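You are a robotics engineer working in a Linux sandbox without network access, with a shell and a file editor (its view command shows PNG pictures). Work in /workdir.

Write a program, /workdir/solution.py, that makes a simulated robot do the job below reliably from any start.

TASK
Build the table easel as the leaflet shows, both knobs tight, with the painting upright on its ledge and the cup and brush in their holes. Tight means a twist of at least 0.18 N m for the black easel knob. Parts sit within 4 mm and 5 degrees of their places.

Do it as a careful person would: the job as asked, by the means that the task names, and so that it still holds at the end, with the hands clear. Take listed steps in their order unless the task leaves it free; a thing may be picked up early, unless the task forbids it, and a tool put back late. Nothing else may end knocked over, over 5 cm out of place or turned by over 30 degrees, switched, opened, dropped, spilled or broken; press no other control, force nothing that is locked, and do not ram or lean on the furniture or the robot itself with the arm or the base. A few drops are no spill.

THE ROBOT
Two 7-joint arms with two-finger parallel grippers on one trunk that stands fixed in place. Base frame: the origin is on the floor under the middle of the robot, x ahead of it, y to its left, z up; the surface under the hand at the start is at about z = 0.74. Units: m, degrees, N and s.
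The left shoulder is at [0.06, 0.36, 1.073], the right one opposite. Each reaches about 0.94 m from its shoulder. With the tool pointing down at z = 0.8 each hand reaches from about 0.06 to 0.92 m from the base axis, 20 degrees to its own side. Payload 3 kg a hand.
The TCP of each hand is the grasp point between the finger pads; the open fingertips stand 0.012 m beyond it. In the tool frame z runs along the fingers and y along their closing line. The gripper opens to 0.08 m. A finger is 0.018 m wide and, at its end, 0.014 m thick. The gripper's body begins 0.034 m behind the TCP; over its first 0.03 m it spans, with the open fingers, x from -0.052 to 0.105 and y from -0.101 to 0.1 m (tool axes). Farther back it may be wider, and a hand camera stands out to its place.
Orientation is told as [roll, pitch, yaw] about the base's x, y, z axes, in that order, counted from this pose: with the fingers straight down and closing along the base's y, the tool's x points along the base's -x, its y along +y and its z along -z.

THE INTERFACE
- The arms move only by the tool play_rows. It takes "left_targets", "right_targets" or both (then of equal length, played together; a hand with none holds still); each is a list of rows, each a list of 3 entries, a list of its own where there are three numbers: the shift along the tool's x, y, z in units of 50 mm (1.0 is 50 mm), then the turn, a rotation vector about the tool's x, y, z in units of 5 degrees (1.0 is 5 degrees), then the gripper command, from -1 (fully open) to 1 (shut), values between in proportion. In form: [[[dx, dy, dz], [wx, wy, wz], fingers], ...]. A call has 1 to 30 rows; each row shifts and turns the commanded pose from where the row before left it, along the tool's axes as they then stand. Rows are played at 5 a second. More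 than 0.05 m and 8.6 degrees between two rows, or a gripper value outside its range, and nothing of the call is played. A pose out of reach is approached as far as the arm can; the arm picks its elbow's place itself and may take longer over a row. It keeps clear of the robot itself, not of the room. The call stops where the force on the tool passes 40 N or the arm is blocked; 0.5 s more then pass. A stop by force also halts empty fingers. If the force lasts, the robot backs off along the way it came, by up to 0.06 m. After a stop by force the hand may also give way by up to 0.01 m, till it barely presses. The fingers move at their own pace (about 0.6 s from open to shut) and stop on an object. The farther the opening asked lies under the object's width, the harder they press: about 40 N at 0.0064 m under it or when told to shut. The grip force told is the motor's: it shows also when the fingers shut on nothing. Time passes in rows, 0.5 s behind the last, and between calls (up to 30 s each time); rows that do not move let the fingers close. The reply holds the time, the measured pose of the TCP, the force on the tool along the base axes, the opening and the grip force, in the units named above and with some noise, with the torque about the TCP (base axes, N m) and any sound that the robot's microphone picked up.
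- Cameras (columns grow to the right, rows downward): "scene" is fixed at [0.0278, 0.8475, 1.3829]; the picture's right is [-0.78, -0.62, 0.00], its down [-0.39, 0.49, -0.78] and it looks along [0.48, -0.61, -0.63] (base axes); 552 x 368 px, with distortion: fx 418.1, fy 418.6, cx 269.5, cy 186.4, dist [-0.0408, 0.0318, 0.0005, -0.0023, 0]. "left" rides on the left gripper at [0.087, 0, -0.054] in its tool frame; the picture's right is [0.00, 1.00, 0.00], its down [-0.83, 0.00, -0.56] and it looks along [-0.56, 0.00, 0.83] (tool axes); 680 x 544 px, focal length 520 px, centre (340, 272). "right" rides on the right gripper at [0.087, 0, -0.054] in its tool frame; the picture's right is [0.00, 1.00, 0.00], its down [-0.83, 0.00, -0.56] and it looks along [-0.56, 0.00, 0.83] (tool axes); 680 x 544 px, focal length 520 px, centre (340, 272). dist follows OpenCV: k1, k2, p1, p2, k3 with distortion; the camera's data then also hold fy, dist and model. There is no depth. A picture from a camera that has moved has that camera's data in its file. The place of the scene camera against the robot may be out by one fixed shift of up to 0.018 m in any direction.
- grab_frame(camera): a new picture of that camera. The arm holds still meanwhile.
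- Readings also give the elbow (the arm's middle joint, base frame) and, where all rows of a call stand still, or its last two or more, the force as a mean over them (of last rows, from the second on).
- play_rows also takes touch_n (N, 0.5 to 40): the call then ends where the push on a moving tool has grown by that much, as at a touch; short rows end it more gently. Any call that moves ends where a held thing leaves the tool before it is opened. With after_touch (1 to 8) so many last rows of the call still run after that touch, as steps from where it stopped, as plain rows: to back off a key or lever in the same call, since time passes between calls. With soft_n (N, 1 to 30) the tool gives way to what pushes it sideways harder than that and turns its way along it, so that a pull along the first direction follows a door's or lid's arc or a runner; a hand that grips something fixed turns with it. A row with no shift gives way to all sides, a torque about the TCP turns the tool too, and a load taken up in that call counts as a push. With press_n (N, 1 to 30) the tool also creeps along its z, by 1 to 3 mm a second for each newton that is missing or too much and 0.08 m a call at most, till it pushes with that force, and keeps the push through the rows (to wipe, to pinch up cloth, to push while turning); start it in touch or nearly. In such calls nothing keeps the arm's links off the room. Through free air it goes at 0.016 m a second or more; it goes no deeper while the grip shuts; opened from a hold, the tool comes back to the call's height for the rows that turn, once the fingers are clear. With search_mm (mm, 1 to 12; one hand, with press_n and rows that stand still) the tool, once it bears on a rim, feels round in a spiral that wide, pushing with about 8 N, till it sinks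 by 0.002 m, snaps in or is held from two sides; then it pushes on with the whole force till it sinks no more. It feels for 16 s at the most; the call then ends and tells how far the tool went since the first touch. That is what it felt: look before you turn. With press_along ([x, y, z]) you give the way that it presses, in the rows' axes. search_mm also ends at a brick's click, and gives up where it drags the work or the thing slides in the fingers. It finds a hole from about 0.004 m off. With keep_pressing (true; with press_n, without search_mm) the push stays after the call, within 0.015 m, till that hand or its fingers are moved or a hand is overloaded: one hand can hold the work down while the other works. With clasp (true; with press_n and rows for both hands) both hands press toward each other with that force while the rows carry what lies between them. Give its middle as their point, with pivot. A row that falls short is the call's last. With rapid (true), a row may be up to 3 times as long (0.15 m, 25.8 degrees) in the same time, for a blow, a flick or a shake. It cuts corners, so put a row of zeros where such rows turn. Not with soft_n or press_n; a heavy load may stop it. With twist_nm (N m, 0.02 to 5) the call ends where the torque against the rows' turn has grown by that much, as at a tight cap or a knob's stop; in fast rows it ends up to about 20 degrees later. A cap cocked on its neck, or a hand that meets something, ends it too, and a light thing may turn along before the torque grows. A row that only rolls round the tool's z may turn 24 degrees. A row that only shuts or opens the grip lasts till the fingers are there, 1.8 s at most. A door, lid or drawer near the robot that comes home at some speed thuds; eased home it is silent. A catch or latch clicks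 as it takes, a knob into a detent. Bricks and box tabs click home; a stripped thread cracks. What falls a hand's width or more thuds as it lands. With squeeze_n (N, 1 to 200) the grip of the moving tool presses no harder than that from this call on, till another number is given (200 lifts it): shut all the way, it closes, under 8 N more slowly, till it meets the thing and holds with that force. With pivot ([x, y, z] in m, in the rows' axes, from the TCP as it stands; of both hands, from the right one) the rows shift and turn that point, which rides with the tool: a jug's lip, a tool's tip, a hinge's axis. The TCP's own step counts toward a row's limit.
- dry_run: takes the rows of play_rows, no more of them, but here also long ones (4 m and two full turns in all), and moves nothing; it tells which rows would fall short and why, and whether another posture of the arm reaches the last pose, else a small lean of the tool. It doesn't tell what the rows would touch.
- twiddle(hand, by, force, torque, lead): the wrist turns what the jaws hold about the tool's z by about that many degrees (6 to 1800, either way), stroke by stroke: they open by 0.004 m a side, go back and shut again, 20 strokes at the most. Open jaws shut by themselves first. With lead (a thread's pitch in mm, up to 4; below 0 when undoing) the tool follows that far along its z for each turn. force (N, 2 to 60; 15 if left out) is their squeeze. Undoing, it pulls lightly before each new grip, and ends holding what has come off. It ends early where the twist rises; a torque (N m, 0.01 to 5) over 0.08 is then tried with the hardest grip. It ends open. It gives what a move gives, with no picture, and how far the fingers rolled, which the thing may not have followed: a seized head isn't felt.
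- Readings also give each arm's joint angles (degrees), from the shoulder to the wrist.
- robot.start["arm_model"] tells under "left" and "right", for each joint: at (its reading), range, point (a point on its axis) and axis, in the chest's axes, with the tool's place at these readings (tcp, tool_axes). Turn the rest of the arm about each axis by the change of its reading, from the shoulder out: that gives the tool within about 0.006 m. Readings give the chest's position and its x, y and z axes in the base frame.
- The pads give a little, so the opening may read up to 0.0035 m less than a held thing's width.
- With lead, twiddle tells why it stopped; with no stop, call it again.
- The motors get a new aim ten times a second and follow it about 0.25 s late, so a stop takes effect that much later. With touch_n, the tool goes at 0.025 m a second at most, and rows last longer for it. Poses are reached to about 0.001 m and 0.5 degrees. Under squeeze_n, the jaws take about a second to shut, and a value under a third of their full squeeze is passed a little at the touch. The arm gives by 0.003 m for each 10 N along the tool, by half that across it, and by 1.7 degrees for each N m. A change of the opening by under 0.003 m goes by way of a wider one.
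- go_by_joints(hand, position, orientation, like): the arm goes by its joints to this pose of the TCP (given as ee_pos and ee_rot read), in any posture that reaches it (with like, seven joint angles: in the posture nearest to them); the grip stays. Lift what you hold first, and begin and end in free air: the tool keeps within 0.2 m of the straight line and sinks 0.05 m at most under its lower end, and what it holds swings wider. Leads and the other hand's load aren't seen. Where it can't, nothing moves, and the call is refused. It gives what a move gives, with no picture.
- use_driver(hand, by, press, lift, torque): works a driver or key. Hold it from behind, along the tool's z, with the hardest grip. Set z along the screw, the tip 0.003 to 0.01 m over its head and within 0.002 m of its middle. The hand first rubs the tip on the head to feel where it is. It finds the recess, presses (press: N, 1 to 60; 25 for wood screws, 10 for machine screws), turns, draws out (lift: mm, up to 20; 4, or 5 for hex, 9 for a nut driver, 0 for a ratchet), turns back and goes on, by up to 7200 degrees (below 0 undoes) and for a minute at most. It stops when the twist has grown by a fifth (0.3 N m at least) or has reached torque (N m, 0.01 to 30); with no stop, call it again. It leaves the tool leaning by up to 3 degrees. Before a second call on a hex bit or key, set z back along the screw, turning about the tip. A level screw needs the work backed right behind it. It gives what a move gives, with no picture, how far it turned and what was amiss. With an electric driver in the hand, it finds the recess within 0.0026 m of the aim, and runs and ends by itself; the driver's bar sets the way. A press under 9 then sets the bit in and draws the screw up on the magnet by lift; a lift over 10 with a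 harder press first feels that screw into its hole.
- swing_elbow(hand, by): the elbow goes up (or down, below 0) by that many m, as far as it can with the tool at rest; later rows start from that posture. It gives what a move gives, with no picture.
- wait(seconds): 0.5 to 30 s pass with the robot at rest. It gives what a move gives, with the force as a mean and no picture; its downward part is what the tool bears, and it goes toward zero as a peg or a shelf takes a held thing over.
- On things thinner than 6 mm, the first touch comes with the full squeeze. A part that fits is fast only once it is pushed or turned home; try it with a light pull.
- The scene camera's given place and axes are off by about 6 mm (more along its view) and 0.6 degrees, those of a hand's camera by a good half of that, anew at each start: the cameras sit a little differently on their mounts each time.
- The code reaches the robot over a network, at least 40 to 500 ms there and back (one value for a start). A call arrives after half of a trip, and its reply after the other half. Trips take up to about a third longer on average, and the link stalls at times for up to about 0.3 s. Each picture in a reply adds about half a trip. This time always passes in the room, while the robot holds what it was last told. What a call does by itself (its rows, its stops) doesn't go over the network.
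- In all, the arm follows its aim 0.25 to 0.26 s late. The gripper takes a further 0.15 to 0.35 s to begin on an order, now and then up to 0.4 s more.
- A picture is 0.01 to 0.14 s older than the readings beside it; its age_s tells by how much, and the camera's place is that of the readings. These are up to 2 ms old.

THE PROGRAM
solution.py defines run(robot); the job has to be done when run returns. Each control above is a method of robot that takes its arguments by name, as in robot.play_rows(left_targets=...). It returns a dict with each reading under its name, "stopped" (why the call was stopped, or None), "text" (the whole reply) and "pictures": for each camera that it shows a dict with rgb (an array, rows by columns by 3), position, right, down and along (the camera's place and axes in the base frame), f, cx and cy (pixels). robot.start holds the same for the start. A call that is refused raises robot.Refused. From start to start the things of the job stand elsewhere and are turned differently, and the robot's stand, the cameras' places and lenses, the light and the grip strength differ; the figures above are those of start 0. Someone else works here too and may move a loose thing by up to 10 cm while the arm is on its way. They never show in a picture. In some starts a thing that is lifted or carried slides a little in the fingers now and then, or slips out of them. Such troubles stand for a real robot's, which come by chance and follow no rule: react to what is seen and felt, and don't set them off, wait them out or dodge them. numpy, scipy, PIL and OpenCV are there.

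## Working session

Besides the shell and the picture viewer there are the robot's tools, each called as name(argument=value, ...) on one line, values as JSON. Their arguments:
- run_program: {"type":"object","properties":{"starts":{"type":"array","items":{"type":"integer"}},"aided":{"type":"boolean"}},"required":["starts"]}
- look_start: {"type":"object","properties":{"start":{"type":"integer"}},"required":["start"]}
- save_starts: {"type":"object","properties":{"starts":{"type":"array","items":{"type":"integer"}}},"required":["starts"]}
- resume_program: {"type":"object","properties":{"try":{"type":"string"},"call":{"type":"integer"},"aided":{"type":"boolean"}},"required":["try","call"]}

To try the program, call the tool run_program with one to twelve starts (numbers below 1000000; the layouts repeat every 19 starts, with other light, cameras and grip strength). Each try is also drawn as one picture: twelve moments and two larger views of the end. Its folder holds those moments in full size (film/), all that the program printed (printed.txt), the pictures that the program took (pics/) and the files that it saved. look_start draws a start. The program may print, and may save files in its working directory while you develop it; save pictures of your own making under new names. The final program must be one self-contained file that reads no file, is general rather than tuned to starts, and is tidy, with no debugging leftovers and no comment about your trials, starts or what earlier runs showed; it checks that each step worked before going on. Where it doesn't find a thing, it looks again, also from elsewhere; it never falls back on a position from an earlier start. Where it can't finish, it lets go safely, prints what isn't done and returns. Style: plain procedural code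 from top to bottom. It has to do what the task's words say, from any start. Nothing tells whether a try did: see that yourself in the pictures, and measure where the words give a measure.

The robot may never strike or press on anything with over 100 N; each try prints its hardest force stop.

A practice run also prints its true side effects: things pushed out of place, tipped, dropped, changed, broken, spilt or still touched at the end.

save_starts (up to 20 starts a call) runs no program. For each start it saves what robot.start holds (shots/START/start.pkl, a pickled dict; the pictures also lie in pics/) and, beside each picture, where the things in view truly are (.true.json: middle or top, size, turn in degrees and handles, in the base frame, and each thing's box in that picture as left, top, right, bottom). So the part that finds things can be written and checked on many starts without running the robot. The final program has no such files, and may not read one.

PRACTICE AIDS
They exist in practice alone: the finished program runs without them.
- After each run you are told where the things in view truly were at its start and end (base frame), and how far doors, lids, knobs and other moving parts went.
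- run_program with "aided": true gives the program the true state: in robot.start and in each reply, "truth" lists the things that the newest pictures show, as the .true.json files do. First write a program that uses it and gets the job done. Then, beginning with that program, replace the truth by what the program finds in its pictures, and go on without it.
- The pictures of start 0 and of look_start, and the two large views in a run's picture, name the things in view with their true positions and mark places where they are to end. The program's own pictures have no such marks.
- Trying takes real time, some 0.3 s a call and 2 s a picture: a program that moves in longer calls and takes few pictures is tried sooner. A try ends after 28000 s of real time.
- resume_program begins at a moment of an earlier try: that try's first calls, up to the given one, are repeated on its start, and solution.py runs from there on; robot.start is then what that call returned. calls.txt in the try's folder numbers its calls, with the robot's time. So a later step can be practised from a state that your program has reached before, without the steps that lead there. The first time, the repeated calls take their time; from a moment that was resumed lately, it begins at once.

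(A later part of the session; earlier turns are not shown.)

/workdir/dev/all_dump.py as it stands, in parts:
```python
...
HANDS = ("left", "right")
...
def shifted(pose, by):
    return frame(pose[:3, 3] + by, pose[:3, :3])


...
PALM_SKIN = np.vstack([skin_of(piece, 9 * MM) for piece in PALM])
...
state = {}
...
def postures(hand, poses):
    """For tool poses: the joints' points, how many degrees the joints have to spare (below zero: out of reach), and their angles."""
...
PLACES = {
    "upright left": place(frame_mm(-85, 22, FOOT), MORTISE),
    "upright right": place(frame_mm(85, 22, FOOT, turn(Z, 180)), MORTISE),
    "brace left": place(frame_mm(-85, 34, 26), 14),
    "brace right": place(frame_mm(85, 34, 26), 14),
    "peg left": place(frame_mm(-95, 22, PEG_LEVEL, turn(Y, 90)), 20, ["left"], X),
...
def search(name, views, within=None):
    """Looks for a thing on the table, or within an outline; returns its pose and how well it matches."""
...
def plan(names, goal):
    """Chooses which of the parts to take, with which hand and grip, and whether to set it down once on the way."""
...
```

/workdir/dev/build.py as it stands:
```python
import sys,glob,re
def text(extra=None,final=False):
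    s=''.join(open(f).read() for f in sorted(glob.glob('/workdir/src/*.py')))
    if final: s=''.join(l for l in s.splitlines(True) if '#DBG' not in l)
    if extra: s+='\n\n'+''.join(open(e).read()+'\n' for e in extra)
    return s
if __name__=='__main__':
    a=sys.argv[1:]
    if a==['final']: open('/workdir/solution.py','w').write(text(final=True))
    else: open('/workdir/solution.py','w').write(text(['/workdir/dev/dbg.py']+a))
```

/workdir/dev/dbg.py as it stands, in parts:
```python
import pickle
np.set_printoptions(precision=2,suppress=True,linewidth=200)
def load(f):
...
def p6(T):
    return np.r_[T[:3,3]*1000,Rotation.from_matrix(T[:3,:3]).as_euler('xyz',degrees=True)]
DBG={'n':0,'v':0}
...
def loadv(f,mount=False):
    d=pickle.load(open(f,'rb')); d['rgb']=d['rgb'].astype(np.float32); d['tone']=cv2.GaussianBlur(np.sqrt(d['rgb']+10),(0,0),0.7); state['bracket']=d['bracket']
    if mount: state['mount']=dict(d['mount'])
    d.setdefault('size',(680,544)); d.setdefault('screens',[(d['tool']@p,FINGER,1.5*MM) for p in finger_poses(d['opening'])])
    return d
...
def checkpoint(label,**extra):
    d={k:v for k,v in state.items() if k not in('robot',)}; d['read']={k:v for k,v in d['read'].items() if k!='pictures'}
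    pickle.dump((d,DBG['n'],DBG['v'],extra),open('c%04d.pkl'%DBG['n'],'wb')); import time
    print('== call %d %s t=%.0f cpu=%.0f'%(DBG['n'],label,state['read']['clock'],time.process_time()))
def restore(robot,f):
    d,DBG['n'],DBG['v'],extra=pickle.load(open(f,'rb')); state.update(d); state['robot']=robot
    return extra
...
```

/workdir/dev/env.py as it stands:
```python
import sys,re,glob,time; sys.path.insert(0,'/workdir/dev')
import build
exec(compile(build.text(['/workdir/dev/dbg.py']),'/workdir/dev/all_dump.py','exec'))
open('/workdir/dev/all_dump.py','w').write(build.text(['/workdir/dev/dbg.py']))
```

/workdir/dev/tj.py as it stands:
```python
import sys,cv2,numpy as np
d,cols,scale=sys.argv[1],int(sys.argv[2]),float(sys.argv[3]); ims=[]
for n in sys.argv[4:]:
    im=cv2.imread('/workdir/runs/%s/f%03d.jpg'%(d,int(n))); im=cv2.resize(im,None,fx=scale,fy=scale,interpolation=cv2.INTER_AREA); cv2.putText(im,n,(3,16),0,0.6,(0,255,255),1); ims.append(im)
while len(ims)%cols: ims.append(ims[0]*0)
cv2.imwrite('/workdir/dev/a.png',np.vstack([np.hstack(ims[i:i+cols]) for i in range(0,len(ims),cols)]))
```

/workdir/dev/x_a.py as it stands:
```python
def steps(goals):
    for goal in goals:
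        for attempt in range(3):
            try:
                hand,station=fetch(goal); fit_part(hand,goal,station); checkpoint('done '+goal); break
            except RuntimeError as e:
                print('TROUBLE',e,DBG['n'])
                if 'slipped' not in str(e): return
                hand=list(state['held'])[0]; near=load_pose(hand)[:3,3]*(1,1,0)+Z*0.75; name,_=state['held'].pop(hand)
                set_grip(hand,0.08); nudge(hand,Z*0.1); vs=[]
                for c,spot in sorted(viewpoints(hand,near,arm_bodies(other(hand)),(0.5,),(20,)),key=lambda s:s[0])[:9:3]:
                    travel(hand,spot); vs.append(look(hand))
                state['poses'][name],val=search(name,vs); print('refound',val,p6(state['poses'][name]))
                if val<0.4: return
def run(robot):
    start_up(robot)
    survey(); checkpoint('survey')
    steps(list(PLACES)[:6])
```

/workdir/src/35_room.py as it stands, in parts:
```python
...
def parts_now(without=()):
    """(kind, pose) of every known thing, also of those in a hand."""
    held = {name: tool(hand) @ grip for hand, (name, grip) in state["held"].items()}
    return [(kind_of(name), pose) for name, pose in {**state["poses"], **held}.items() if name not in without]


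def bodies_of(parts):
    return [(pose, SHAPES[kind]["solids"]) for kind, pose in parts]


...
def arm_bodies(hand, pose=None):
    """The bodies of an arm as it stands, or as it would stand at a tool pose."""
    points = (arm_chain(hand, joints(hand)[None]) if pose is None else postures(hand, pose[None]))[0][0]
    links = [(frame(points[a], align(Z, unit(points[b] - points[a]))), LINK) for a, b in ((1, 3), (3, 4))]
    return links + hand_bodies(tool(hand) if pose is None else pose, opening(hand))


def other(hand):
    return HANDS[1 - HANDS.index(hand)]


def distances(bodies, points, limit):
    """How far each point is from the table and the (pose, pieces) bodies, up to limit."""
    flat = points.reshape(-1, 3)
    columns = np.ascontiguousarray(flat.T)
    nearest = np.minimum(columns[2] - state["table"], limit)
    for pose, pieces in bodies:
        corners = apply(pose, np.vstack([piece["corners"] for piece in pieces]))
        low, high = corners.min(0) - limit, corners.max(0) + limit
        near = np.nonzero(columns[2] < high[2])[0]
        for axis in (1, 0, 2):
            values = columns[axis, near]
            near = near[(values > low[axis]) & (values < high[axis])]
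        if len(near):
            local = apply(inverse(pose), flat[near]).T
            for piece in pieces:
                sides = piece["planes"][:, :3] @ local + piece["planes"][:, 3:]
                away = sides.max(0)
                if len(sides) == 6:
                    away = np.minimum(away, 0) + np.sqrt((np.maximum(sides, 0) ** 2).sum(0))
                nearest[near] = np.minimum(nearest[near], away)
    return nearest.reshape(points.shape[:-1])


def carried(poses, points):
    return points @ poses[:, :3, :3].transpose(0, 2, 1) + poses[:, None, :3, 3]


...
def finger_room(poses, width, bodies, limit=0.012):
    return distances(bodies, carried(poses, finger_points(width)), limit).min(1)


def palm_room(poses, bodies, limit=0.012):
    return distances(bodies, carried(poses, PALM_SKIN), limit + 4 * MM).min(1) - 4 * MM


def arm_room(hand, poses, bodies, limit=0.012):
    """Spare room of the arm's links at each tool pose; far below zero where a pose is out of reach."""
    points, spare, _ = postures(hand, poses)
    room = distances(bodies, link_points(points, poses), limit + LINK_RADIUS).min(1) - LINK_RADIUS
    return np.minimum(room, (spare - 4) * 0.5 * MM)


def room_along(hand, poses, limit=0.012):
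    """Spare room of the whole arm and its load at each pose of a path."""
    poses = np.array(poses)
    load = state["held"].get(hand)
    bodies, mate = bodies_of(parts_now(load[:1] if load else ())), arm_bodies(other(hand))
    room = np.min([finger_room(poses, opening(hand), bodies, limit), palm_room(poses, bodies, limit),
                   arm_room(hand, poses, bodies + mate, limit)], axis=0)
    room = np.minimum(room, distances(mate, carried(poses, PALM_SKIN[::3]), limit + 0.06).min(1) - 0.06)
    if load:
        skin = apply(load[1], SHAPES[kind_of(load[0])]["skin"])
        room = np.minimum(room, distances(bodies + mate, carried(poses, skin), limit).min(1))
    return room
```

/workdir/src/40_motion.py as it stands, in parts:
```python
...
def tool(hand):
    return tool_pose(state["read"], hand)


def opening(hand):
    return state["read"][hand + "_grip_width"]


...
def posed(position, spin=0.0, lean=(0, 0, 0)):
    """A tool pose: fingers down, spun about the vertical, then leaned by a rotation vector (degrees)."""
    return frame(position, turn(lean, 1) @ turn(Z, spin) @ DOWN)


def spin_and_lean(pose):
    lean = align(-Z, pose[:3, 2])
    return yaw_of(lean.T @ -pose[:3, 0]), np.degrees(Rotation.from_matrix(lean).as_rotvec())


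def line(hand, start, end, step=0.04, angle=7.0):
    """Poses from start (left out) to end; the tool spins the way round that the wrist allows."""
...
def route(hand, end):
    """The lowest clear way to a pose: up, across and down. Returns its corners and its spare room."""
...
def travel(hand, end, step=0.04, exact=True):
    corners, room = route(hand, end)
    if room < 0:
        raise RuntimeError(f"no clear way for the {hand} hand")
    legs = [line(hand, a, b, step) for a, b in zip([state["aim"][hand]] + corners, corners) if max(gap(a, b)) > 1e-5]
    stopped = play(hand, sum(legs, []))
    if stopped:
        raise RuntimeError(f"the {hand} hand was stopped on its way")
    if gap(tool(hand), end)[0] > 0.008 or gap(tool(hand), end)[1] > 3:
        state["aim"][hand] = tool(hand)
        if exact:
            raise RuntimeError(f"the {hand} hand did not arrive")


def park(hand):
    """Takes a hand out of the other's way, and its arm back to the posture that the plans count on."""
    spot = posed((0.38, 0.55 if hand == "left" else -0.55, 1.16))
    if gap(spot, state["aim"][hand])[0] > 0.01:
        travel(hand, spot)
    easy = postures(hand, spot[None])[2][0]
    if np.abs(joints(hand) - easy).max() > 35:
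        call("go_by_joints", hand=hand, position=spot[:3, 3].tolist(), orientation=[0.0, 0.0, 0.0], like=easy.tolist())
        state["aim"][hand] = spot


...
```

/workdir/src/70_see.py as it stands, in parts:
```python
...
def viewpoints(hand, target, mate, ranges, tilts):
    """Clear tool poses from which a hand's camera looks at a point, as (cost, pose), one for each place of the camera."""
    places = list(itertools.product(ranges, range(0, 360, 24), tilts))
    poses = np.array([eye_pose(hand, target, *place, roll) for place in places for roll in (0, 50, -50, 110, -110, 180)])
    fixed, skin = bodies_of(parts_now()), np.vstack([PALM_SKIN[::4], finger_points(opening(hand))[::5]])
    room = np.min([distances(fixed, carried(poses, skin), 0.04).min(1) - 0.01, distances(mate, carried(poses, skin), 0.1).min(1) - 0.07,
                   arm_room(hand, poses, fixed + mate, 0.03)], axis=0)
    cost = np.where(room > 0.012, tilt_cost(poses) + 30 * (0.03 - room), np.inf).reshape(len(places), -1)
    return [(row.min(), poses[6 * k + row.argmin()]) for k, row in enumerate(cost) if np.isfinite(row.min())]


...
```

run_program(starts=[5,8])

```text
start 5: the program ran to its end; ended at 246 s after 93 calls; force stops 0; side effects: none; picture: runs/019_start5/film.png
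truly, at the start (base frame, m): easel base middle [0.533, 0.145, 0.753], turned 25.0 degrees; easel upright middle [0.535, 0.558, 0.762], turned 12.0 degrees; easel brace middle [0.555, -0.23, 0.77], turned -90.0 degrees; red ledge peg middle [0.474, -0.074, 0.753], turned 0.0 degrees; easel upright middle [0.539, 0.506, 0.762], turned 12.0 degrees; easel brace middle [0.555, -0.275, 0.77], turned -90.0 degrees; red ledge peg middle [0.474, -0.156, 0.753], turned -180.0 degrees; easel ledge middle [0.542, 0.428, 0.769], turned -175.0 degrees; easel slat middle [0.53, -0.115, 0.765], turned -90.0 degrees; easel slat middle [0.575, -0.115, 0.765], turned -90.0 degrees; easel slat middle [0.62, -0.115, 0.765], turned -90.0 degrees; easel top rail middle [0.6, 0.347, 0.758], turned 3.0 degrees; flower painting middle [0.67, -0.115, 0.821], turned -90.0 degrees; teal dipper middle [0.736, -0.142, 0.757], turned -88.0 degrees; purple brush middle [0.66, -0.26, 0.823], turned -90.0 degrees; black easel knob middle [0.65, -0.401, 0.747], turned -24.0 degrees
truly, at the end (base frame, m): easel base middle [0.533, 0.145, 0.753], turned 25.0 degrees; easel upright middle [0.446, 0.129, 0.854], turned 25.0 degrees; easel brace middle [0.555, -0.23, 0.77], turned -90.0 degrees; red ledge peg middle [0.474, -0.074, 0.753], turned 0.0 degrees; easel upright middle [0.58, 0.21, 0.776], turned 95.0 degrees; easel brace middle [0.555, -0.275, 0.77], turned -90.0 degrees; red ledge peg middle [0.474, -0.156, 0.753], turned -180.0 degrees; easel ledge middle [0.542, 0.428, 0.769], turned -175.0 degrees; easel slat middle [0.53, -0.115, 0.765], turned -90.0 degrees; easel slat middle [0.575, -0.115, 0.765], turned -90.0 degrees; easel slat middle [0.62, -0.115, 0.765], turned -90.0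 degrees; easel top rail middle [0.6, 0.347, 0.758], turned 3.0 degrees; flower painting middle [0.67, -0.115, 0.821], turned -90.0 degrees; teal dipper middle [0.736, -0.142, 0.757], turned -88.0 degrees; purple brush middle [0.66, -0.26, 0.823], turned -90.0 degrees; black easel knob middle [0.65, -0.401, 0.747], turned -24.0 degrees
 24.6 ]
    mounts [-1.87  0.16  6.25  0.26  0.48  0.05] [-2.23 -1.61 -5.59 -0.16 -0.05 -0.06] [533.55 144.6  740.     0.    -0.    24.66]
== call 39 survey t=111 cpu=18
    view 17 53 doubt 0.57
    view 18 52 doubt 0.19
    look_at upright 2 0.98 [ 0.03 -0.08  0.26  0.18  0.21  0.09]
  plan 2.6 upright 2 left [  8.   0. 178. 180.  60.   0.]  drop 0
    pick upright 2 False width 23.5 [ 0.02  0.13 -1.33  0.03  0.12  0.08]
    view 19 11 doubt 0.89
    view 20 10 doubt 0.57
    view 21 9 doubt 0.30
    anchor 19 0.91 0.89 [-0.27 -0.38  0.01] [-0.11  0.11 -0.36  0.04 -0.04 -0.02]
    anchor 20 0.91 0.94 [-0.27 -0.38  0.01] [ 0.9   0.19 -0.96 -0.03 -0.13 -0.  ]
    anchor 21 0.91 0.87 [-0.27 -0.38  0.01] [ 0.36 -0.17 -0.08  0.06 -0.07 -0.1 ]
    load upright 2 0.98 [-0.23  0.96 -0.05  0.46  0.04  0.23] [0.15 0.09 0.09 0.2  0.06 0.12]
    hop [0. 0.] tool [-75.78  23.26 200.01 179.99  59.9    0.12] load [-85.3   22.25  21.1   -0.01   0.08  -0.44] F [ 1.36 -0.4  -1.1 ] T [ 0.03 -0.07 -0.01] w23.5  []
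    slide tool [-75.79  23.49 189.51 179.89  60.    -0.08] load [-85.62  22.33  10.62  -0.06   0.18  -0.55] F [ 1.54 -0.71 -0.2 ] T [-0.02 -0.01  0.05] w23.5  []
    home tool [-75.32  22.83 185.61 179.99  60.     0.02] load [-85.15  21.83   6.72  -0.01   0.18  -0.54] F [0.58 0.06 0.7 ] T [ 0.03 -0.   -0.  ] w23.5 by as much as was asked; the c []
    view 22 10 doubt 1.06
    view 23 9 doubt 0.52
    anchor 22 0.94 0.89 [ 0.03 -0.12 -0.03] [-0.13  0.36 -0.51  0.05 -0.03  0.04]
    anchor 23 0.94 0.99 [ 0.03 -0.12 -0.03] [ 0.23 -0.01 -0.18  0.04 -0.1  -0.06]
    refit upright left 0.96 [-0.35 -0.07  0.19 -0.05  0.08  0.06]
== call 72 done upright left t=189 cpu=21
    view 24 54 doubt 0.57
    view 25 53 doubt 0.19
    look_at upright 1 0.98 [0.29 0.1  0.19 0.13 0.12 0.03]
solution.py:1527: UserWarning: Gimbal lock detected. Setting third angle to zero since it is not possible to uniquely determine all angles.
  hand,station=fetch(goal); fit_part(hand,goal,station); checkpoint('done '+goal); break
  plan 6.0 upright 1 left [  8.   0. 105. 180.  90.   0.] relay drop 0
    pick upright 1 False width 23.6 [-0.25 -0.95  0.33  0.04  0.3   0.12]
    put_down upright 1 [-0.38 -0.09 -0.42  0.16  0.1   0.4 ]
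== call 88 relay upright right t=237 cpu=26
    view 26 54 doubt 0.58
    view 27 53 doubt 0.19
    look_at upright 1 0.95 [-0.23 -0.82 -0.33  0.2  -0.17  0.06]
  plan 2.8 upright 1 left [  0.   0. 178. 180.  35.   0.]  drop 0
TROUBLE no clear way for the left hand 93

start 8: the program ran to its end; ended at 267 s after 102 calls; force stops 0; side effects: none; picture: runs/019_start8/film.png
truly, at the start (base frame, m): easel base middle [0.489, 0.207, 0.753], turned 5.0 degrees; easel upright middle [0.526, 0.648, 0.762], turned 5.0 degrees; easel brace middle [0.555, -0.13, 0.77], turned -90.0 degrees; red ledge peg middle [0.474, 0.026, 0.753], turned 0.0 degrees; easel upright middle [0.524, 0.596, 0.762], turned 5.0 degrees; easel brace middle [0.555, -0.175, 0.77], turned -90.0 degrees; red ledge peg middle [0.474, -0.056, 0.753], turned -180.0 degrees; easel ledge middle [0.447, 0.512, 0.769], turned 168.0 degrees; easel slat middle [0.53, -0.015, 0.765], turned -90.0 degrees; easel slat middle [0.575, -0.015, 0.765], turned -90.0 degrees; easel slat middle [0.62, -0.015, 0.765], turned -90.0 degrees; easel top rail middle [0.512, 0.428, 0.758], turned -3.0 degrees; flower painting middle [0.67, -0.015, 0.821], turned -90.0 degrees; teal dipper middle [0.537, -0.261, 0.757], turned 37.0 degrees; purple brush middle [0.66, -0.16, 0.823], turned -90.0 degrees; black easel knob middle [0.418, -0.216, 0.75], turned -127.0 degrees
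truly, at the end (base frame, m): easel base middle [0.489, 0.207, 0.753], turned 5.0 degrees; easel upright middle [0.4, -0.11, 0.76], turned 30.0 degrees; easel brace middle [0.555, -0.13, 0.77], turned -90.0 degrees; red ledge peg middle [0.474, 0.026, 0.753], turned 0.0 degrees; easel upright middle [0.402, 0.222, 0.854], turned 5.0 degrees; easel brace middle [0.555, -0.175, 0.77], turned -90.0 degrees; red ledge peg middle [0.474, -0.056, 0.753], turned -180.0 degrees; easel ledge middle [0.447, 0.512, 0.769], turned 168.0 degrees; easel slat middle [0.53, -0.015, 0.765], turned -90.0 degrees; easel slat middle [0.575, -0.015, 0.765], turned -90.0 degrees; easel slat middle [0.62, -0.015, 0.765], turned -90.0 degrees; easel top rail middle [0.512, 0.428, 0.758], turned -3.0 degrees; teal dipper middle [0.537, -0.261, 0.757], turned 37.0 degrees; black easel knob middle [0.418, -0.216, 0.75], turned -126.0 degrees; small parts board middle [0.535, -0.06, 0.754], turned -90.0 degrees; long parts board middle [0.517, 0.536, 0.746], turned -93.0 degrees
-90.83]
    mounts [ 0.42 -0.9  -0.83  0.01 -0.19  0.08] [ 0.01 -0.74  5.29  0.14 -0.01 -0.02] [488.26 206.12 740.    -0.01   0.     5.18]
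== call 40 survey t=108 cpu=17
    view 17 54 doubt 0.60
    view 18 53 doubt 0.20
    look_at upright 1 0.99 [ 0.61  0.02 -1.63 -0.77 -0.02 -0.04]
  plan 2.1 upright 1 left [  4.   0. 178. 180.  50.   0.]  drop 0
    pick upright 1 False width 24.0 [ 0.24 -0.15 -0.62 -0.12  0.08  0.2 ]
    view 19 6 doubt 1.29
    view 20 5 doubt 0.41
    view 21 4 doubt 0.35
    anchor 19 0.92 0.99 [-0.03 -0.23 -0.11] [-0.26  0.7  -0.13 -0.09  0.11  0.1 ]
    anchor 20 0.92 0.98 [-0.03 -0.23 -0.11] [-0.02 -0.35 -0.47 -0.28  0.04  0.11]
    anchor 21 0.92 0.87 [-0.03 -0.23 -0.11] [ 0.02 -0.13 -0.05 -0.23  0.11  0.13]
    load upright 1 0.97 [-1.69  0.65 -0.21 -0.49 -0.14 -0.02] [0.15 0.11 0.14 0.2  0.07 0.17]
    hop [0. 0.] tool [-79.73  24.32 197.1  179.82  49.89   0.04] load [-85.22  22.34  20.32  -0.32   0.01   0.57] F [ 0.45 -0.54 -0.  ] T [-0.   -0.03 -0.01] w24.0  []
    slide tool [-79.55  24.   187.2  179.82  49.89   0.04] load [-85.05  22.02  10.42  -0.32   0.01   0.57] F [ 0.31  0.07 -1.3 ] T [0.02 0.01 0.01] w24.0  []
    home tool [-79.66  23.91 183.5  179.82  49.89   0.04] load [-85.16  21.93   6.72  -0.32   0.01   0.57] F [ 0.07 -0.31 -0.3 ] T [-0.   -0.01  0.03] w24.0 by as much as was asked; the c []
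    view 22 3 doubt 1.55
    view 23 2 doubt 0.49
    anchor 22 0.99 0.99 [-0.67 -0.49  0.04] [ 0.37  0.62 -0.86 -0.1   0.12  0.08]
    anchor 23 0.99 0.99 [-0.67 -0.49  0.04] [ 0.41 -0.11 -0.43 -0.34  0.05  0.01]
    refit upright left 0.79 [-0.32  0.16  0.12  0.07 -0.02  0.84]
== call 73 done upright left t=187 cpu=21
    view 24 55 doubt 0.60
    view 25 54 doubt 0.20
    look_at upright 2 0.99 [ 0.55 -0.45 -0.45 -2.38 -0.18  2.42]
solution.py:1527: UserWarning: Gimbal lock detected. Setting third angle to zero since it is not possible to uniquely determine all angles.
  hand,station=fetch(goal); fit_part(hand,goal,station); checkpoint('done '+goal); break
  plan 5.0 upright 2 left [  4.   0. 105. 180.  90.   0.] relay drop 0
    pick upright 2 False width 23.6 [-0.52  0.81 -0.38 -0.12  0.08  0.03]
    put_down upright 2 [0.13 0.38 2.16 0.12 0.12 0.  ]
== call 95 relay upright right t=246 cpu=27
    view 26 47 doubt 0.72
    view 27 46 doubt 0.19
    look_at upright 2 0.99 [-0.02  0.94  0.83  0.15  0.17 -0.3 ]
  plan 2.2 upright 2 right [  8.   0. 178. 180.  42.   0.]  drop 0
TROUBLE no clear way for the right hand 102
```

```bash
cd /workdir/dev && export OMP_NUM_THREADS=1 OPENBLAS_NUM_THREADS=1 && sed -i 's/^np.set_printoptions/import warnings; warnings.simplefilter("ignore")\nnp.set_printoptions/' dbg.py && python3 - <<'EOF'
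s=open('/workdir/src/40_motion.py').read()
s=s.replace('''    if room < 0:
''','''    if room < 0:
        checkpoint("no way", hand=hand, end=end)  #DBG
''')
open('/workdir/src/40_motion.py','w').write(s)
EOF
cat > t_way.py <<'EOF'
from env import *
def explain(hand,end):
    corners,room=route(hand,end); print('room',room)
    start=state['aim'][hand]
    poses=np.array(sum([line(hand,a,b,0.04,12) for a,b in zip([start]+corners,corners)],[]))
    load=state['held'].get(hand); bodies=bodies_of(parts_now(load[:1] if load else ())); mate=arm_bodies(other(hand))
    pts,spare,ang=postures(hand,poses)
    for k,p in enumerate(poses):
        P=p[None]; print(k,(p[:3,3]*1000).round(),np.r_[spin_and_lean(p)].round(),'f%.0f p%.0f a%.0f m%.0f'%tuple(1000*x[0] for x in(finger_room(P,opening(hand),bodies),palm_room(P,bodies),arm_room(hand,P,bodies+mate),distances(mate,carried(P,PALM_SKIN),.2).min(1))),'tot%.0f'%(1000*room_along(hand,P)[0]),spare[k].round(),ang[k].round())
if __name__=='__main__':
    ex=restore(None,'../runs/'+sys.argv[1])
    if 'end' in ex: explain(ex['hand'],ex['end'])
    else:
        v=loadv('../runs/'+sys.argv[1].split('/')[0]+'/v027.pkl'); state['read'].update(v['read']); state['aim']={h:tool(h) for h in HANDS}
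        name=sys.argv[2]; cost,name,hand,grip,start,end,spot=plan([name],'upright right'); print(hand,p6(start[1]),p6(end[1]))
        state['read'][hand+'_grip_width']=start[2]
        explain(hand,shifted(start[1],0.04*Z))
EOF
python3 t_way.py 019_start8/c0095.pkl "upright 2"; python3 t_way.py 019_start5/c0088.pkl "upright 1"; tail -4 ../runs/019_start8/log.txt
```

```text
right [ 365.47  -49.83  766.87 -179.82  -48.12  -60.61] [ 562.33  234.21  923.97 -179.98   41.99 -174.88]
room -0.0018483561005256388
0 [504. -99. 926.] [127. -22.  21.   0.] f12 p12 a12 m163 tot12 57.0 [ 21.  22.  13. 109. -11.  79. -88.]
1 [476. -89. 926.] [126. -26.  12.   0.] f12 p12 a12 m169 tot12 53.0 [ 23.  17.  15. 117. -18.  73. -78.]
2 [449. -80. 926.] [124. -30.   3.   0.] f12 p12 a12 m175 tot12 47.0 [ 25.  13.  18. 123. -25.  70. -66.]
3 [421. -70. 926.] [123. -34.  -6.   0.] f12 p12 a12 m181 tot12 42.0 [ 28.  11.  21. 128. -32.  69. -54.]
4 [393. -60. 926.] [121. -38. -15.   0.] f12 p12 a12 m185 tot12 39.0 [ 31.  10.  24. 131. -39.  71. -42.]
5 [365. -50. 926.] [119. -42. -24.   0.] f12 p12 a12 m177 tot12 37.0 [ 35.  10.  26. 133. -45.  76. -31.]
6 [365. -50. 886.] [119. -42. -24.   0.] f12 p12 a12 m137 tot12 38.0 [ 37.  16.  23. 132. -48.  73. -26.]
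7 [365. -50. 846.] [119. -42. -24.   0.] f12 p12 a12 m98 tot12 39.0 [ 39.  21.  21. 131. -51.  71. -23.]
8 [365. -50. 807.] [119. -42. -24.   0.] f12 p12 a12 m58 tot-2 40.0 [ 42.  27.  18. 130. -53.  68. -19.]
left [ 637.78  249.29  776.31 -179.72  -55.1  -145.9 ] [ 601.39  199.5   924.    179.99   35.01 -155.37]
room -0.0006379110058038484
0 [533. 310. 942.] [ -7. -29.   9.   0.] f12 p12 a12 m180 tot12 37.0 [ -2.   5.  -0. 133.  34.  58. -32.]
1 [550. 300. 942.] [ -0. -29.  15.   0.] f12 p12 a12 m177 tot12 44.0 [ -3.  10.   1. 126.  31.  65. -21.]
2 [568. 290. 942.] [  7. -30.  21.   0.] f12 p12 a12 m177 tot12 53.0 [ -4.  16.   3. 117.  29.  73. -10.]
3 [585. 279. 942.] [ 14. -30.  27.   0.] f12 p12 a12 m180 tot12 62.0 [ -5.  22.   5. 108.  27.  80.   1.]
4 [603. 269. 942.] [ 20. -30.  33.   0.] f12 p12 a12 m186 tot12 64.0 [-6. 29.  6. 99. 26. 88. 12.]
5 [620. 259. 942.] [ 27. -31.  39.   0.] f12 p12 a12 m190 tot12 54.0 [-7. 37.  8. 88. 25. 97. 23.]
6 [638. 249. 942.] [ 34. -31.  45.   0.] f12 p12 a12 m185 tot12 41.0 [ -7.  45.  11.  75.  24. 106.  35.]
7 [638. 249. 911.] [ 34. -31.  45.   0.] f12 p12 a12 m154 tot12 41.0 [ -7.  48.  11.  75.  23. 103.  33.]
8 [638. 249. 879.] [ 34. -31.  45.   0.] f12 p12 a12 m122 tot12 41.0 [ -7.  50.  11.  75.  23. 101.  32.]
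9 [638. 249. 848.] [ 34. -31.  45.   0.] f12 p12 a12 m91 tot12 41.0 [-7. 54. 10. 75. 22. 99. 31.]
10 [638. 249. 816.] [ 34. -31.  45.   0.] f12 p12 a12 m59 tot-1 39.0 [-7. 57. 11. 73. 21. 97. 30.]
    right [504.2 -99.3 925.7] [29.7, 4.8, 128.6] F[0.2, -0.3, -0.1] T[-0.02, 0.0, -0.02] w80.0 g0 q[-0.2, 26.6, 36.8, 108.2, -20.3, 81.8, -80.9]
101 grab_frame {'camera': 'right'} -> None
102 play_rows {'right_targets': 1} -> None
    right [504.2 -99.6 925.7] [29.7, 4.9, 128.4] F[-0.4, -0.5, -0.2] T[-0.01, 0.06, -0.01] w48.0 g0 q[-0.2, 26.5, 36.8, 108.3, -20.3, 81.7, -80.8]
```

```bash
cd /workdir && cat > dev/ed.py <<'EOF'
def sub(f,a,b,cnt=1):
    f='/workdir/src/'+[x for x in __import__('os').listdir('/workdir/src') if x.startswith(f)][0] if len(f)==2 else f
    s=open(f).read(); assert a in s,(f,a); open(f,'w').write(s.replace(a,b) if cnt==0 else s.replace(a,b,cnt))
def redef(f,name,new):
    """replace top-level def `name` by new text"""
    import re
    f='/workdir/src/'+[x for x in __import__('os').listdir('/workdir/src') if x.startswith(f)][0]
    s=open(f).read(); a=s.index('\ndef %s('%name)+1
    m=re.search(r'\n\n\n|\n*\Z',s[a:]); b=a+m.start()
    open(f,'w').write(s[:a]+new.strip('\n')+s[b:] if new.strip() else s[:a]+s[b:].lstrip('\n'))
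EOF
cd dev && python3 - <<'EOF'
from ed import *
sub('35','def distances(bodies, points, limit):','def distances(bodies, points, limit, table=True):')
sub('35','np.minimum(columns[2] - state["table"], limit)','np.minimum(columns[2] - state["table"] * table, limit)')
sub('35','limit + 0.06).min(1) - 0.06)','limit + 0.06, False).min(1) - 0.06)')
sub('70','carried(poses, skin), 0.1).min(1)','carried(poses, skin), 0.1, False).min(1)')
EOF
cat > x_r.py <<'EOF'
def run(robot):
    restore(robot,RESUME[0])
    steps(list(PLACES)[RESUME[1]:RESUME[2]])
EOF
cat > r.sh <<'EOF'
#!/bin/bash
# r.sh RUN CALL first last
cd /workdir; printf "RESUME=('/workdir/runs/%s/c%04d.pkl',%s,%s)\n" $1 $2 $3 $4 > dev/x_res.py; python3 dev/build.py dev/x_a.py dev/x_res.py ${5:-dev/x_r.py}
EOF
chmod +x r.sh; ./r.sh 019_start8 95 1 6
```

```text
(no output)
```

resume_program(try="019_start8", call=95)

```text
start 8: the program ran to its end; ended at 387 s after 57 calls; force stops 0; side effects: none; picture: runs/020_start8/film.png
truly, at the start (base frame, m): easel base middle [0.489, 0.207, 0.753], turned 5.0 degrees; easel upright middle [0.526, 0.648, 0.762], turned 5.0 degrees; easel brace middle [0.555, -0.13, 0.77], turned -90.0 degrees; red ledge peg middle [0.474, 0.026, 0.753], turned 0.0 degrees; easel upright middle [0.524, 0.596, 0.762], turned 5.0 degrees; easel brace middle [0.555, -0.175, 0.77], turned -90.0 degrees; red ledge peg middle [0.474, -0.056, 0.753], turned -180.0 degrees; easel ledge middle [0.447, 0.512, 0.769], turned 168.0 degrees; easel slat middle [0.53, -0.015, 0.765], turned -90.0 degrees; easel slat middle [0.575, -0.015, 0.765], turned -90.0 degrees; easel slat middle [0.62, -0.015, 0.765], turned -90.0 degrees; easel top rail middle [0.512,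 0.428, 0.758], turned -3.0 degrees; flower painting middle [0.67, -0.015, 0.821], turned -90.0 degrees; teal dipper middle [0.537, -0.261, 0.757], turned 37.0 degrees; purple brush middle [0.66, -0.16, 0.823], turned -90.0 degrees; black easel knob middle [0.418, -0.216, 0.75], turned -127.0 degrees
truly, at the end (base frame, m): easel base middle [0.489, 0.207, 0.753], turned 5.0 degrees; easel upright middle [0.572, 0.237, 0.854], turned -175.0 degrees; easel brace middle [0.36, 0.35, 0.764], turned -91.0 degrees; red ledge peg middle [0.474, 0.026, 0.753], turned 0.0 degrees; easel upright middle [0.402, 0.222, 0.854], turned 5.0 degrees; easel brace middle [0.555, -0.175, 0.77], turned -90.0 degrees; red ledge peg middle [0.474, -0.056, 0.753], turned -180.0 degrees; easel ledge middle [0.447, 0.512, 0.769], turned 168.0 degrees; easel slat middle [0.53, -0.015, 0.765], turned -90.0 degrees; easel slat middle [0.575, -0.015, 0.765], turned -90.0 degrees; easel slat middle [0.62, -0.015, 0.765], turned -90.0 degrees; easel top rail middle [0.512, 0.428, 0.758], turned -3.0 degrees; flower painting middle [0.67, -0.015, 0.821], turned -90.0 degrees; teal dipper middle [0.537, -0.261, 0.757], turned 37.0 degrees; purple brush middle [0.66, -0.16, 0.823], turned -90.0 degrees; black easel knob middle [0.418, -0.216, 0.75], turned -126.0 degrees
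    view 26 47 doubt 0.72
    view 27 46 doubt 0.19
    look_at upright 2 0.99 [-0.14  0.89  1.21  0.12  0.15 -0.3 ]
  plan 2.1 upright 2 right [  4.   0. 178. 180.  42.   0.]  drop 0
    pick upright 2 False width 23.6 [-0.75 -0.01 -0.71  0.13 -0.38  0.15]
    view 28 22 doubt 0.94
    view 29 21 doubt 0.45
    view 30 20 doubt 0.29
    anchor 28 0.90 0.82 [1.31 0.39 0.09] [ 0.01  0.18  0.16 -0.02  0.16  0.02]
    anchor 29 0.90 0.99 [1.31 0.39 0.09] [ 0.3   0.41  0.56 -0.36 -0.07 -0.04]
    anchor 30 0.90 0.97 [1.31 0.39 0.09] [ 0.43  0.09  0.37  0.04  0.1  -0.02]
    load upright 2 0.97 [-0.44 -2.49 -0.33 -0.01 -0.1  -0.11] [0.11 0.08 0.1  0.15 0.05 0.16]
    hop [0. 0.] tool [ 80.88  22.63 198.83 179.58  42.31 179.49] load [  84.96   22.54   21.03   -0.24    0.14 -179.94] F [-0.02  0.91 -0.6 ] T [ 0.01 -0.03  0.01] w23.6  []
    slide tool [ 80.9   22.84 187.23 179.58  42.31 179.49] load [  84.98   22.74    9.43   -0.24    0.14 -179.94] F [-0.33 -0.37 -1.1 ] T [ 0.01 -0.01  0.02] w23.6  []
    home tool [ 81.18  22.61 184.23 179.68  42.21 179.49] load [ 84.95  22.28   6.43  -0.17   0.04 180.  ] F [-0.17  0.32  0.6 ] T [-0.03  0.02 -0.01] w23.6 by as much as was asked; the c []
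    view 31 22 doubt 1.29
    view 32 20 doubt 0.43
    anchor 31 0.91 0.92 [-0.01 -0.16 -0.03] [ 0.32  0.21  0.28 -0.    0.16  0.05]
    anchor 32 0.91 0.95 [-0.01 -0.16 -0.03] [ 0.27 -0.55  0.31 -0.25  0.12 -0.67]
    refit upright right 0.96 [-0.42  0.14  0.92  0.14  0.15  0.46]
== call 128 done upright right t=332 cpu=5
    view 33 54 doubt 0.56
    view 34 53 doubt 0.23
    look_at brace 2 0.82 [ 0.91  0.04 -0.88  0.02  1.31 -0.78]
  plan 5.0 brace 2 right [  0.  14.  24. 180.   0. -90.] relay drop 0
    pick brace 2 False width 9.4 [ 0.55  0.48 -0.18 -0.53  0.14  0.21]
    put_down brace 2 [ 0.54 -0.38  1.07  0.03  0.36  0.01]
== call 152 relay brace left t=387 cpu=13
== call 152 no way t=387 cpu=18
TROUBLE no clear way for the right hand 152
```

```bash
cd /workdir/dev && export OMP_NUM_THREADS=1 OPENBLAS_NUM_THREADS=1 && python3 t_way.py 020_start8/c0152.pkl | cut -c1-150; tail -6 ../runs/020_start8/log.txt; python3 tj.py 020_start8 4 0.45 31 32 33 34
```

```text
room -0.0027514321437737965
0 [348. 336. 864.] [-1.  1.  0.  0.] f12 p10 a12 m114 tot10 38.0 [ 57.  52.  16.  72. -14.  58.  75.]
1 [343. 326. 901.] [-1.  1.  0.  0.] f12 p12 a12 m78 tot12 42.0 [ 55.  46.  17.  76. -14.  59.  76.]
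2 [339. 316. 938.] [-1.  1.  0.  0.] f12 p12 a12 m77 tot12 43.0 [ 53.  42.  19.  79. -14.  61.  76.]
3 [335. 305. 975.] [-1.  1.  0.  0.] f12 p12 a12 m86 tot12 43.0 [ 52.  37.  21.  81. -13.  64.  76.]
4 [ 331.  295. 1012.] [-1.  1.  0.  0.] f12 p12 a12 m76 tot12 43.0 [ 50.  33.  22.  82. -13.  66.  76.]
5 [ 327.  285. 1049.] [-1.  1.  0.  0.] f12 p12 a12 m61 tot1 44.0 [ 49.  30.  24.  83. -12.  70.  75.]
6 [ 322.  275. 1086.] [-1.  1.  0.  0.] f12 p12 a12 m71 tot11 44.0 [ 48.  26.  25.  82. -11.  73.  75.]
7 [ 318.  265. 1123.] [-1.  1.  0.  0.] f12 p12 a12 m81 tot12 44.0 [ 47.  24.  26.  81. -10.  77.  74.]
8 [ 314.  254. 1160.] [-1.  1.  0.  0.] f12 p12 a12 m91 tot12 43.0 [46. 21. 27. 79. -9. 81. 74.]
9 [ 313.  215. 1160.] [-1.  1.  0.  0.] f12 p12 a12 m131 tot12 40.0 [40. 13. 30. 90. -6. 78. 72.]
10 [ 312.  175. 1160.] [-1.  0.  0.  0.] f12 p12 a12 m168 tot12 38.0 [35.  6. 32. 99. -3. 75. 68.]
11 [ 311.  135. 1160.] [-1.  0.  0.  0.] f12 p12 a12 m200 tot12 38.0 [ 31.  -2.  32. 107.   1.  74.  63.]
12 [ 310.   96. 1160.] [-1.  0.  0.  0.] f12 p12 a12 m200 tot12 40.0 [ 29.  -9.  30. 114.   5.  73.  58.]
13 [ 309.   56. 1160.] [-1.  0.  0.  0.] f12 p12 a12 m200 tot12 42.0 [ 28. -16.  28. 121.   8.  73.  53.]
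14 [ 308.   16. 1160.] [-1.  0.  0.  0.] f12 p12 a12 m200 tot12 44.0 [ 27. -22.  25. 126.  10.  74.  49.]
15 [ 307.  -24. 1160.] [-1.  0.  0.  0.] f12 p12 a12 m200 tot12 38.0 [ 27. -28.  22. 132.  11.  75.  45.]
16 [ 307.  -63. 1160.] [-1.  0.  0.  0.] f12 p12 a12 m200 tot12 34.0 [ 26. -34.  20. 136.  11.  76.  40.]
17 [ 306. -103. 1160.] [-1.  0.  0.  0.] f12 p12 a12 m200 tot12 30.0 [ 24. -39.  17. 140.  11.  78.  36.]
18 [ 305. -143. 1160.] [-1.  0.  0.  0.] f12 p12 a11 m200 tot11 26.0 [ 22. -44.  14. 144.  10.  80.  32.]
19 [ 304. -182. 1160.] [-1.  0.  0.  0.] f12 p12 a10 m200 tot10 23.0 [ 20. -49.  12. 147.   9.  82.  27.]
20 [ 303. -222. 1160.] [-0.  0.  0.  0.] f12 p12 a8 m200 tot8 21.0 [ 16. -53.   9. 149.   8.  84.  22.]
21 [ 302. -262. 1160.] [-0.  0.  0.  0.] f12 p12 a7 m200 tot7 18.0 [ 12. -57.   7. 151.   6.  86.  16.]
22 [ 301. -302. 1160.] [-0.  0.  0.  0.] f12 p12 a6 m200 tot6 16.0 [  8. -59.   4. 152.   3.  87.  10.]
23 [ 300. -341. 1160.] [-0.  0.  0.  0.] f12 p12 a5 m200 tot5 14.0 [  2. -61.   1. 153.   1.  88.   3.]
24 [ 299. -381. 1160.] [-0.  0.  0.  0.] f12 p12 a5 m200 tot5 14.0 [ -3. -61.  -1. 153.  -1.  88.  -3.]
25 [ 298. -421. 1160.] [-0.  0.  0.  0.] f12 p12 a6 m200 tot6 15.0 [ -8. -60.  -4. 152.  -4.  87. -10.]
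26 [ 297. -461. 1160.] [-0.  0.  0.  0.] f12 p12 a7 m200 tot7 18.0 [-13. -57.  -7. 151.  -6.  86. -16.]
27 [ 296. -500. 1160.] [-0.  0.  0.  0.] f12 p12 a8 m200 tot8 20.0 [-17. -54.  -9. 150.  -8.  84. -22.]
28 [ 324. -517. 1160.] [0. 0. 0. 0.] f12 p12 a10 m200 tot10 24.0 [-17. -48. -10. 146.  -8.  81. -23.]
29 [ 352. -533. 1160.] [0. 0. 0. 0.] f12 p12 a12 m200 tot12 28.0 [-16. -41. -11. 142.  -7.  78. -23.]
30 [ 380. -550. 1160.] [0. 0. 0. 0.] f12 p12 a12 m200 tot12 32.0 [-16. -35. -12. 138.  -7.  76. -24.]
150 play_rows {'right_targets': 21, 'touch_n': 2} -> stopped in row 14 (right hand): the force on the tool changed by as much as was asked; the commanded pose now lies on the row's line, as far along as the tool got
    right [350.4 349.8 777.1] [0.5, 0.5, -1.2] F[-0.7, -1.1, 0.9] T[-0.01, -0.01, 0.01] w9.4 g34 q[49.8, 67.6, 29.6, 61.8, -31.9, 57.7, 81.5]
151 play_rows {'right_targets': 1} -> None
    right [350.4 349.9 777.1] [0.5, 0.5, -1.2] F[0.1, 0.0, 0.4] T[-0.01, 0.0, -0.01] w33.6 g0 q[49.8, 67.6, 29.6, 61.8, -31.9, 57.7, 81.5]
152 play_rows {'right_targets': 6} -> None
    right [350.4 348.1 827. ] [0.5, 0.5, -1.2] F[0.4, 0.4, -0.7] T[0.01, -0.03, 0.0] w33.6 g0 q[48.6, 61.9, 30.7, 65.1, -30.4, 60.3, 81.5]
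```

View /workdir/runs/020_start8/film.png

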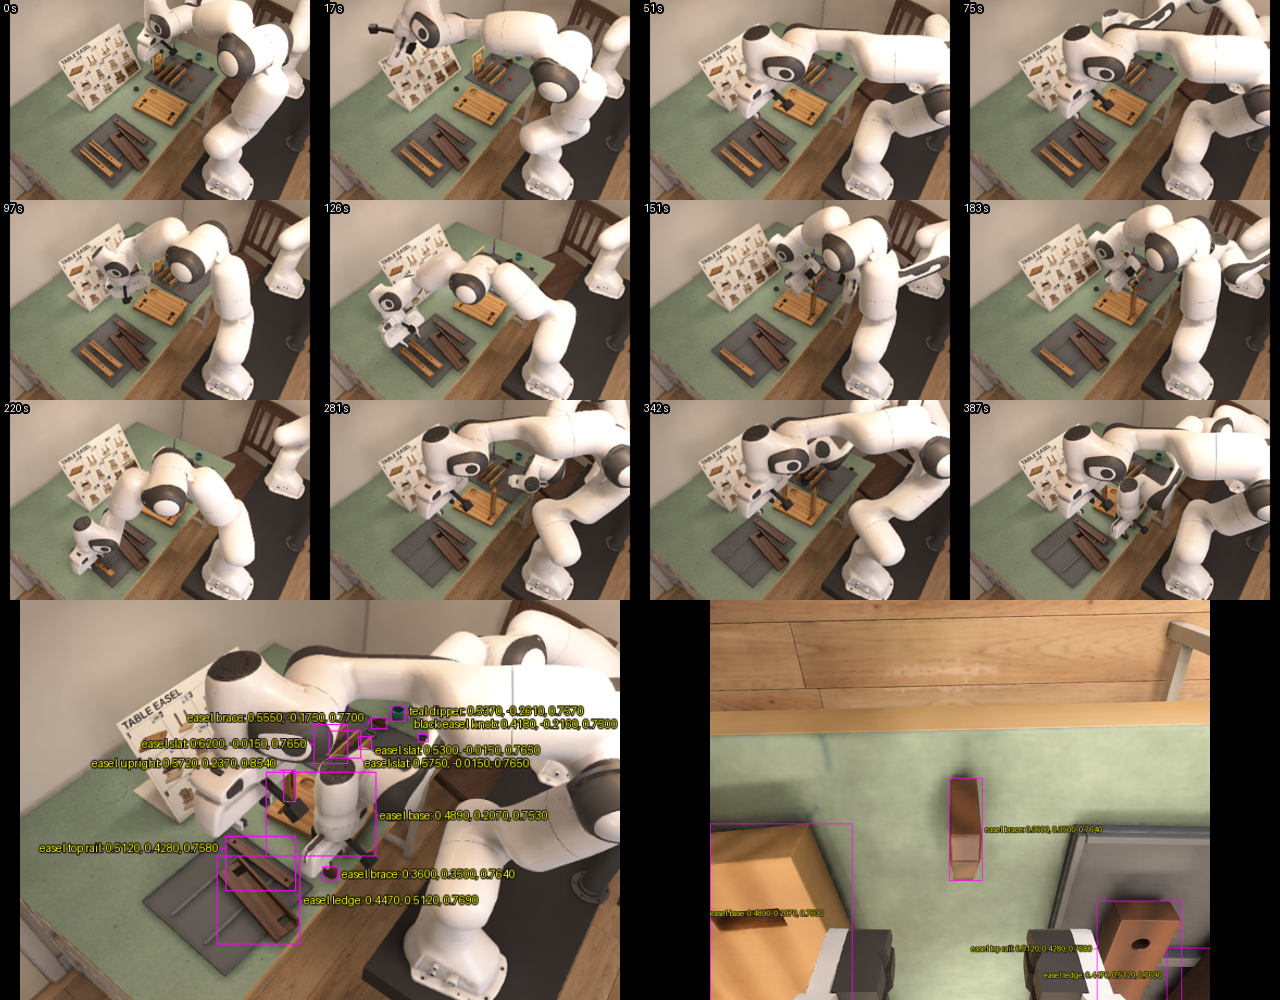

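```bash
cd /workdir/dev && python3 - <<'EOF'
from ed import *
sub('35','distances(mate, carried(poses, PALM_SKIN[::3]), limit + 0.06, False).min(1) - 0.06)','(distances(mate, carried(poses, PALM_SKIN[::3]), 0.2, False).min(1) - 0.04) / 4)')
sub('40','posed((0.38, 0.55 if hand == "left" else -0.55, 1.16))','posed((0.34, 0.68 if hand == "left" else -0.68, 1.2))')
EOF
./r.sh 020_start8 152 2 6
```

```text
(no output)
```

resume_program(try="020_start8", call=152)

```text
start 8: the program ran to its end; ended at 431 s after 14 calls; force stops 0; side effects: easel brace0 is still touched; picture: runs/021_start8/film.png
truly, at the start (base frame, m): easel base middle [0.489, 0.207, 0.753], turned 5.0 degrees; easel upright middle [0.526, 0.648, 0.762], turned 5.0 degrees; easel brace middle [0.555, -0.13, 0.77], turned -90.0 degrees; red ledge peg middle [0.474, 0.026, 0.753], turned 0.0 degrees; easel upright middle [0.524, 0.596, 0.762], turned 5.0 degrees; easel brace middle [0.555, -0.175, 0.77], turned -90.0 degrees; red ledge peg middle [0.474, -0.056, 0.753], turned -180.0 degrees; easel ledge middle [0.447, 0.512, 0.769], turned 168.0 degrees; easel slat middle [0.53, -0.015, 0.765], turned -90.0 degrees; easel slat middle [0.575, -0.015, 0.765], turned -90.0 degrees; easel slat middle [0.62, -0.015, 0.765], turned -90.0 degrees; easel top rail middle [0.512, 0.428, 0.758], turned -3.0 degrees; flower painting middle [0.67, -0.015, 0.821], turned -90.0 degrees; teal dipper middle [0.537, -0.261, 0.757], turned 37.0 degrees; purple brush middle [0.66, -0.16, 0.823], turned -90.0 degrees; black easel knob middle [0.418, -0.216, 0.75], turned -127.0 degrees
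truly, at the end (base frame, m): easel base middle [0.489, 0.207, 0.753], turned 5.0 degrees; easel upright middle [0.572, 0.237, 0.854], turned -175.0 degrees; easel brace middle [0.36, 0.348, 0.802], turned -90.0 degrees; red ledge peg middle [0.474, 0.026, 0.753], turned 0.0 degrees; easel upright middle [0.402, 0.222, 0.854], turned 5.0 degrees; red ledge peg middle [0.474, -0.056, 0.753], turned -180.0 degrees; easel ledge middle [0.447, 0.512, 0.769], turned 168.0 degrees; easel slat middle [0.53, -0.015, 0.765], turned -90.0 degrees; easel top rail middle [0.512, 0.428, 0.758], turned -3.0 degrees; flower painting middle [0.67, -0.015, 0.821], turned -90.0 degrees; long parts board middle [0.517, 0.536, 0.746], turned -93.0 degrees; small parts board middle [0.535, -0.06, 0.754], turned -90.0 degrees
    view 35 31 doubt 0.56
    view 36 30 doubt 0.20
    look_at brace 2 0.83 [ 0.23 -1.16 -0.27 -1.27 -0.25  0.38]
  plan 3.2 brace 2 left [  0.  33.  17. 180.  34.  90.]  drop 0
    pick brace 2 False width 9.2 [-0.24 -0.45 -1.08 -0.03  0.11  0.01]
== call 166 no way t=431 cpu=10
TROUBLE no clear way for the left hand 166
```

```bash
cd /workdir/dev && export OMP_NUM_THREADS=1 OPENBLAS_NUM_THREADS=1 && python3 t_way.py 021_start8/c0166.pkl | cut -c1-150
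```

```text
room -0.00018044416318678883
0 [369. 347. 840.] [179.  -1.  34.   0.] f12 p9 a9 m85 tot9 21.0 [   1.    7.    1.  149.    2.   58. -181.]
1 [369. 347. 870.] [179.  -1.  34.   0.] f12 p9 a9 m115 tot9 21.0 [   1.    2.    1.  149.    2.   63. -181.]
2 [369. 347. 900.] [179.  -1.  34.   0.] f12 p9 a9 m145 tot9 22.0 [   1.   -2.    1.  148.    2.   68. -181.]
3 [369. 347. 930.] [179.  -1.  34.   0.] f12 p10 a9 m176 tot9 23.0 [   1.   -6.    1.  147.    2.   73. -181.]
4 [372. 339. 930.] [-171.   -4.   30.    0.] f12 p9 a8 m182 tot8 21.0 [   1.   -9.    0.  149.    5.   70. -173.]
5 [375. 331. 930.] [-162.   -7.   27.    0.] f12 p7 a7 m188 tot7 19.0 [   1.  -11.    0.  151.    8.   66. -166.]
6 [378. 323. 930.] [-152.  -11.   23.    0.] f12 p12 a6 m193 tot6 17.0 [   2.  -12.   -0.  153.   12.   63. -159.]
7 [381. 314. 930.] [-143.  -14.   19.    0.] f12 p12 a5 m196 tot5 15.0 [   2.  -14.   -1.  155.   16.   59. -152.]
8 [384. 306. 930.] [-133.  -17.   16.    0.] f12 p12 a4 m197 tot4 13.0 [   3.  -16.   -1.  157.   21.   56. -146.]
9 [387. 298. 930.] [-123.  -21.   12.    0.] f12 p12 a3 m196 tot3 11.0 [   4.  -17.   -2.  159.   26.   52. -140.]
10 [390. 290. 930.] [-114.  -24.    8.    0.] f12 p12 a2 m193 tot2 9.0 [   5.  -18.   -2.  161.   32.   49. -135.]
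11 [392. 282. 930.] [-104.  -27.    4.    0.] f12 p12 a2 m188 tot2 7.0 [   6.  -19.   -2.  163.   39.   46. -130.]
12 [395. 273. 930.] [-94. -30.   1.   0.] f12 p12 a1 m182 tot1 6.0 [   7.  -19.   -2.  164.   46.   43. -126.]
13 [398. 265. 930.] [-85. -34.  -3.   0.] f12 p12 a1 m176 tot-0 5.0 [   7.  -19.   -1.  165.   55.   41. -123.]
14 [398. 265. 890.] [-85. -34.  -3.   0.] f12 p12 a1 m136 tot-0 6.0 [   6.  -11.    1.  164.   64.   38. -133.]
15 [398. 265. 850.] [-85. -34.  -3.   0.] f12 p12 a2 m96 tot-0 9.0 [   5.   -2.    4.  161.   73.   35. -143.]
16 [398. 265. 810.] [-85. -34.  -3.   0.] f12 p12 a4 m56 tot-0 12.0 [   4.    7.    5.  158.   82.   32. -153.]
```

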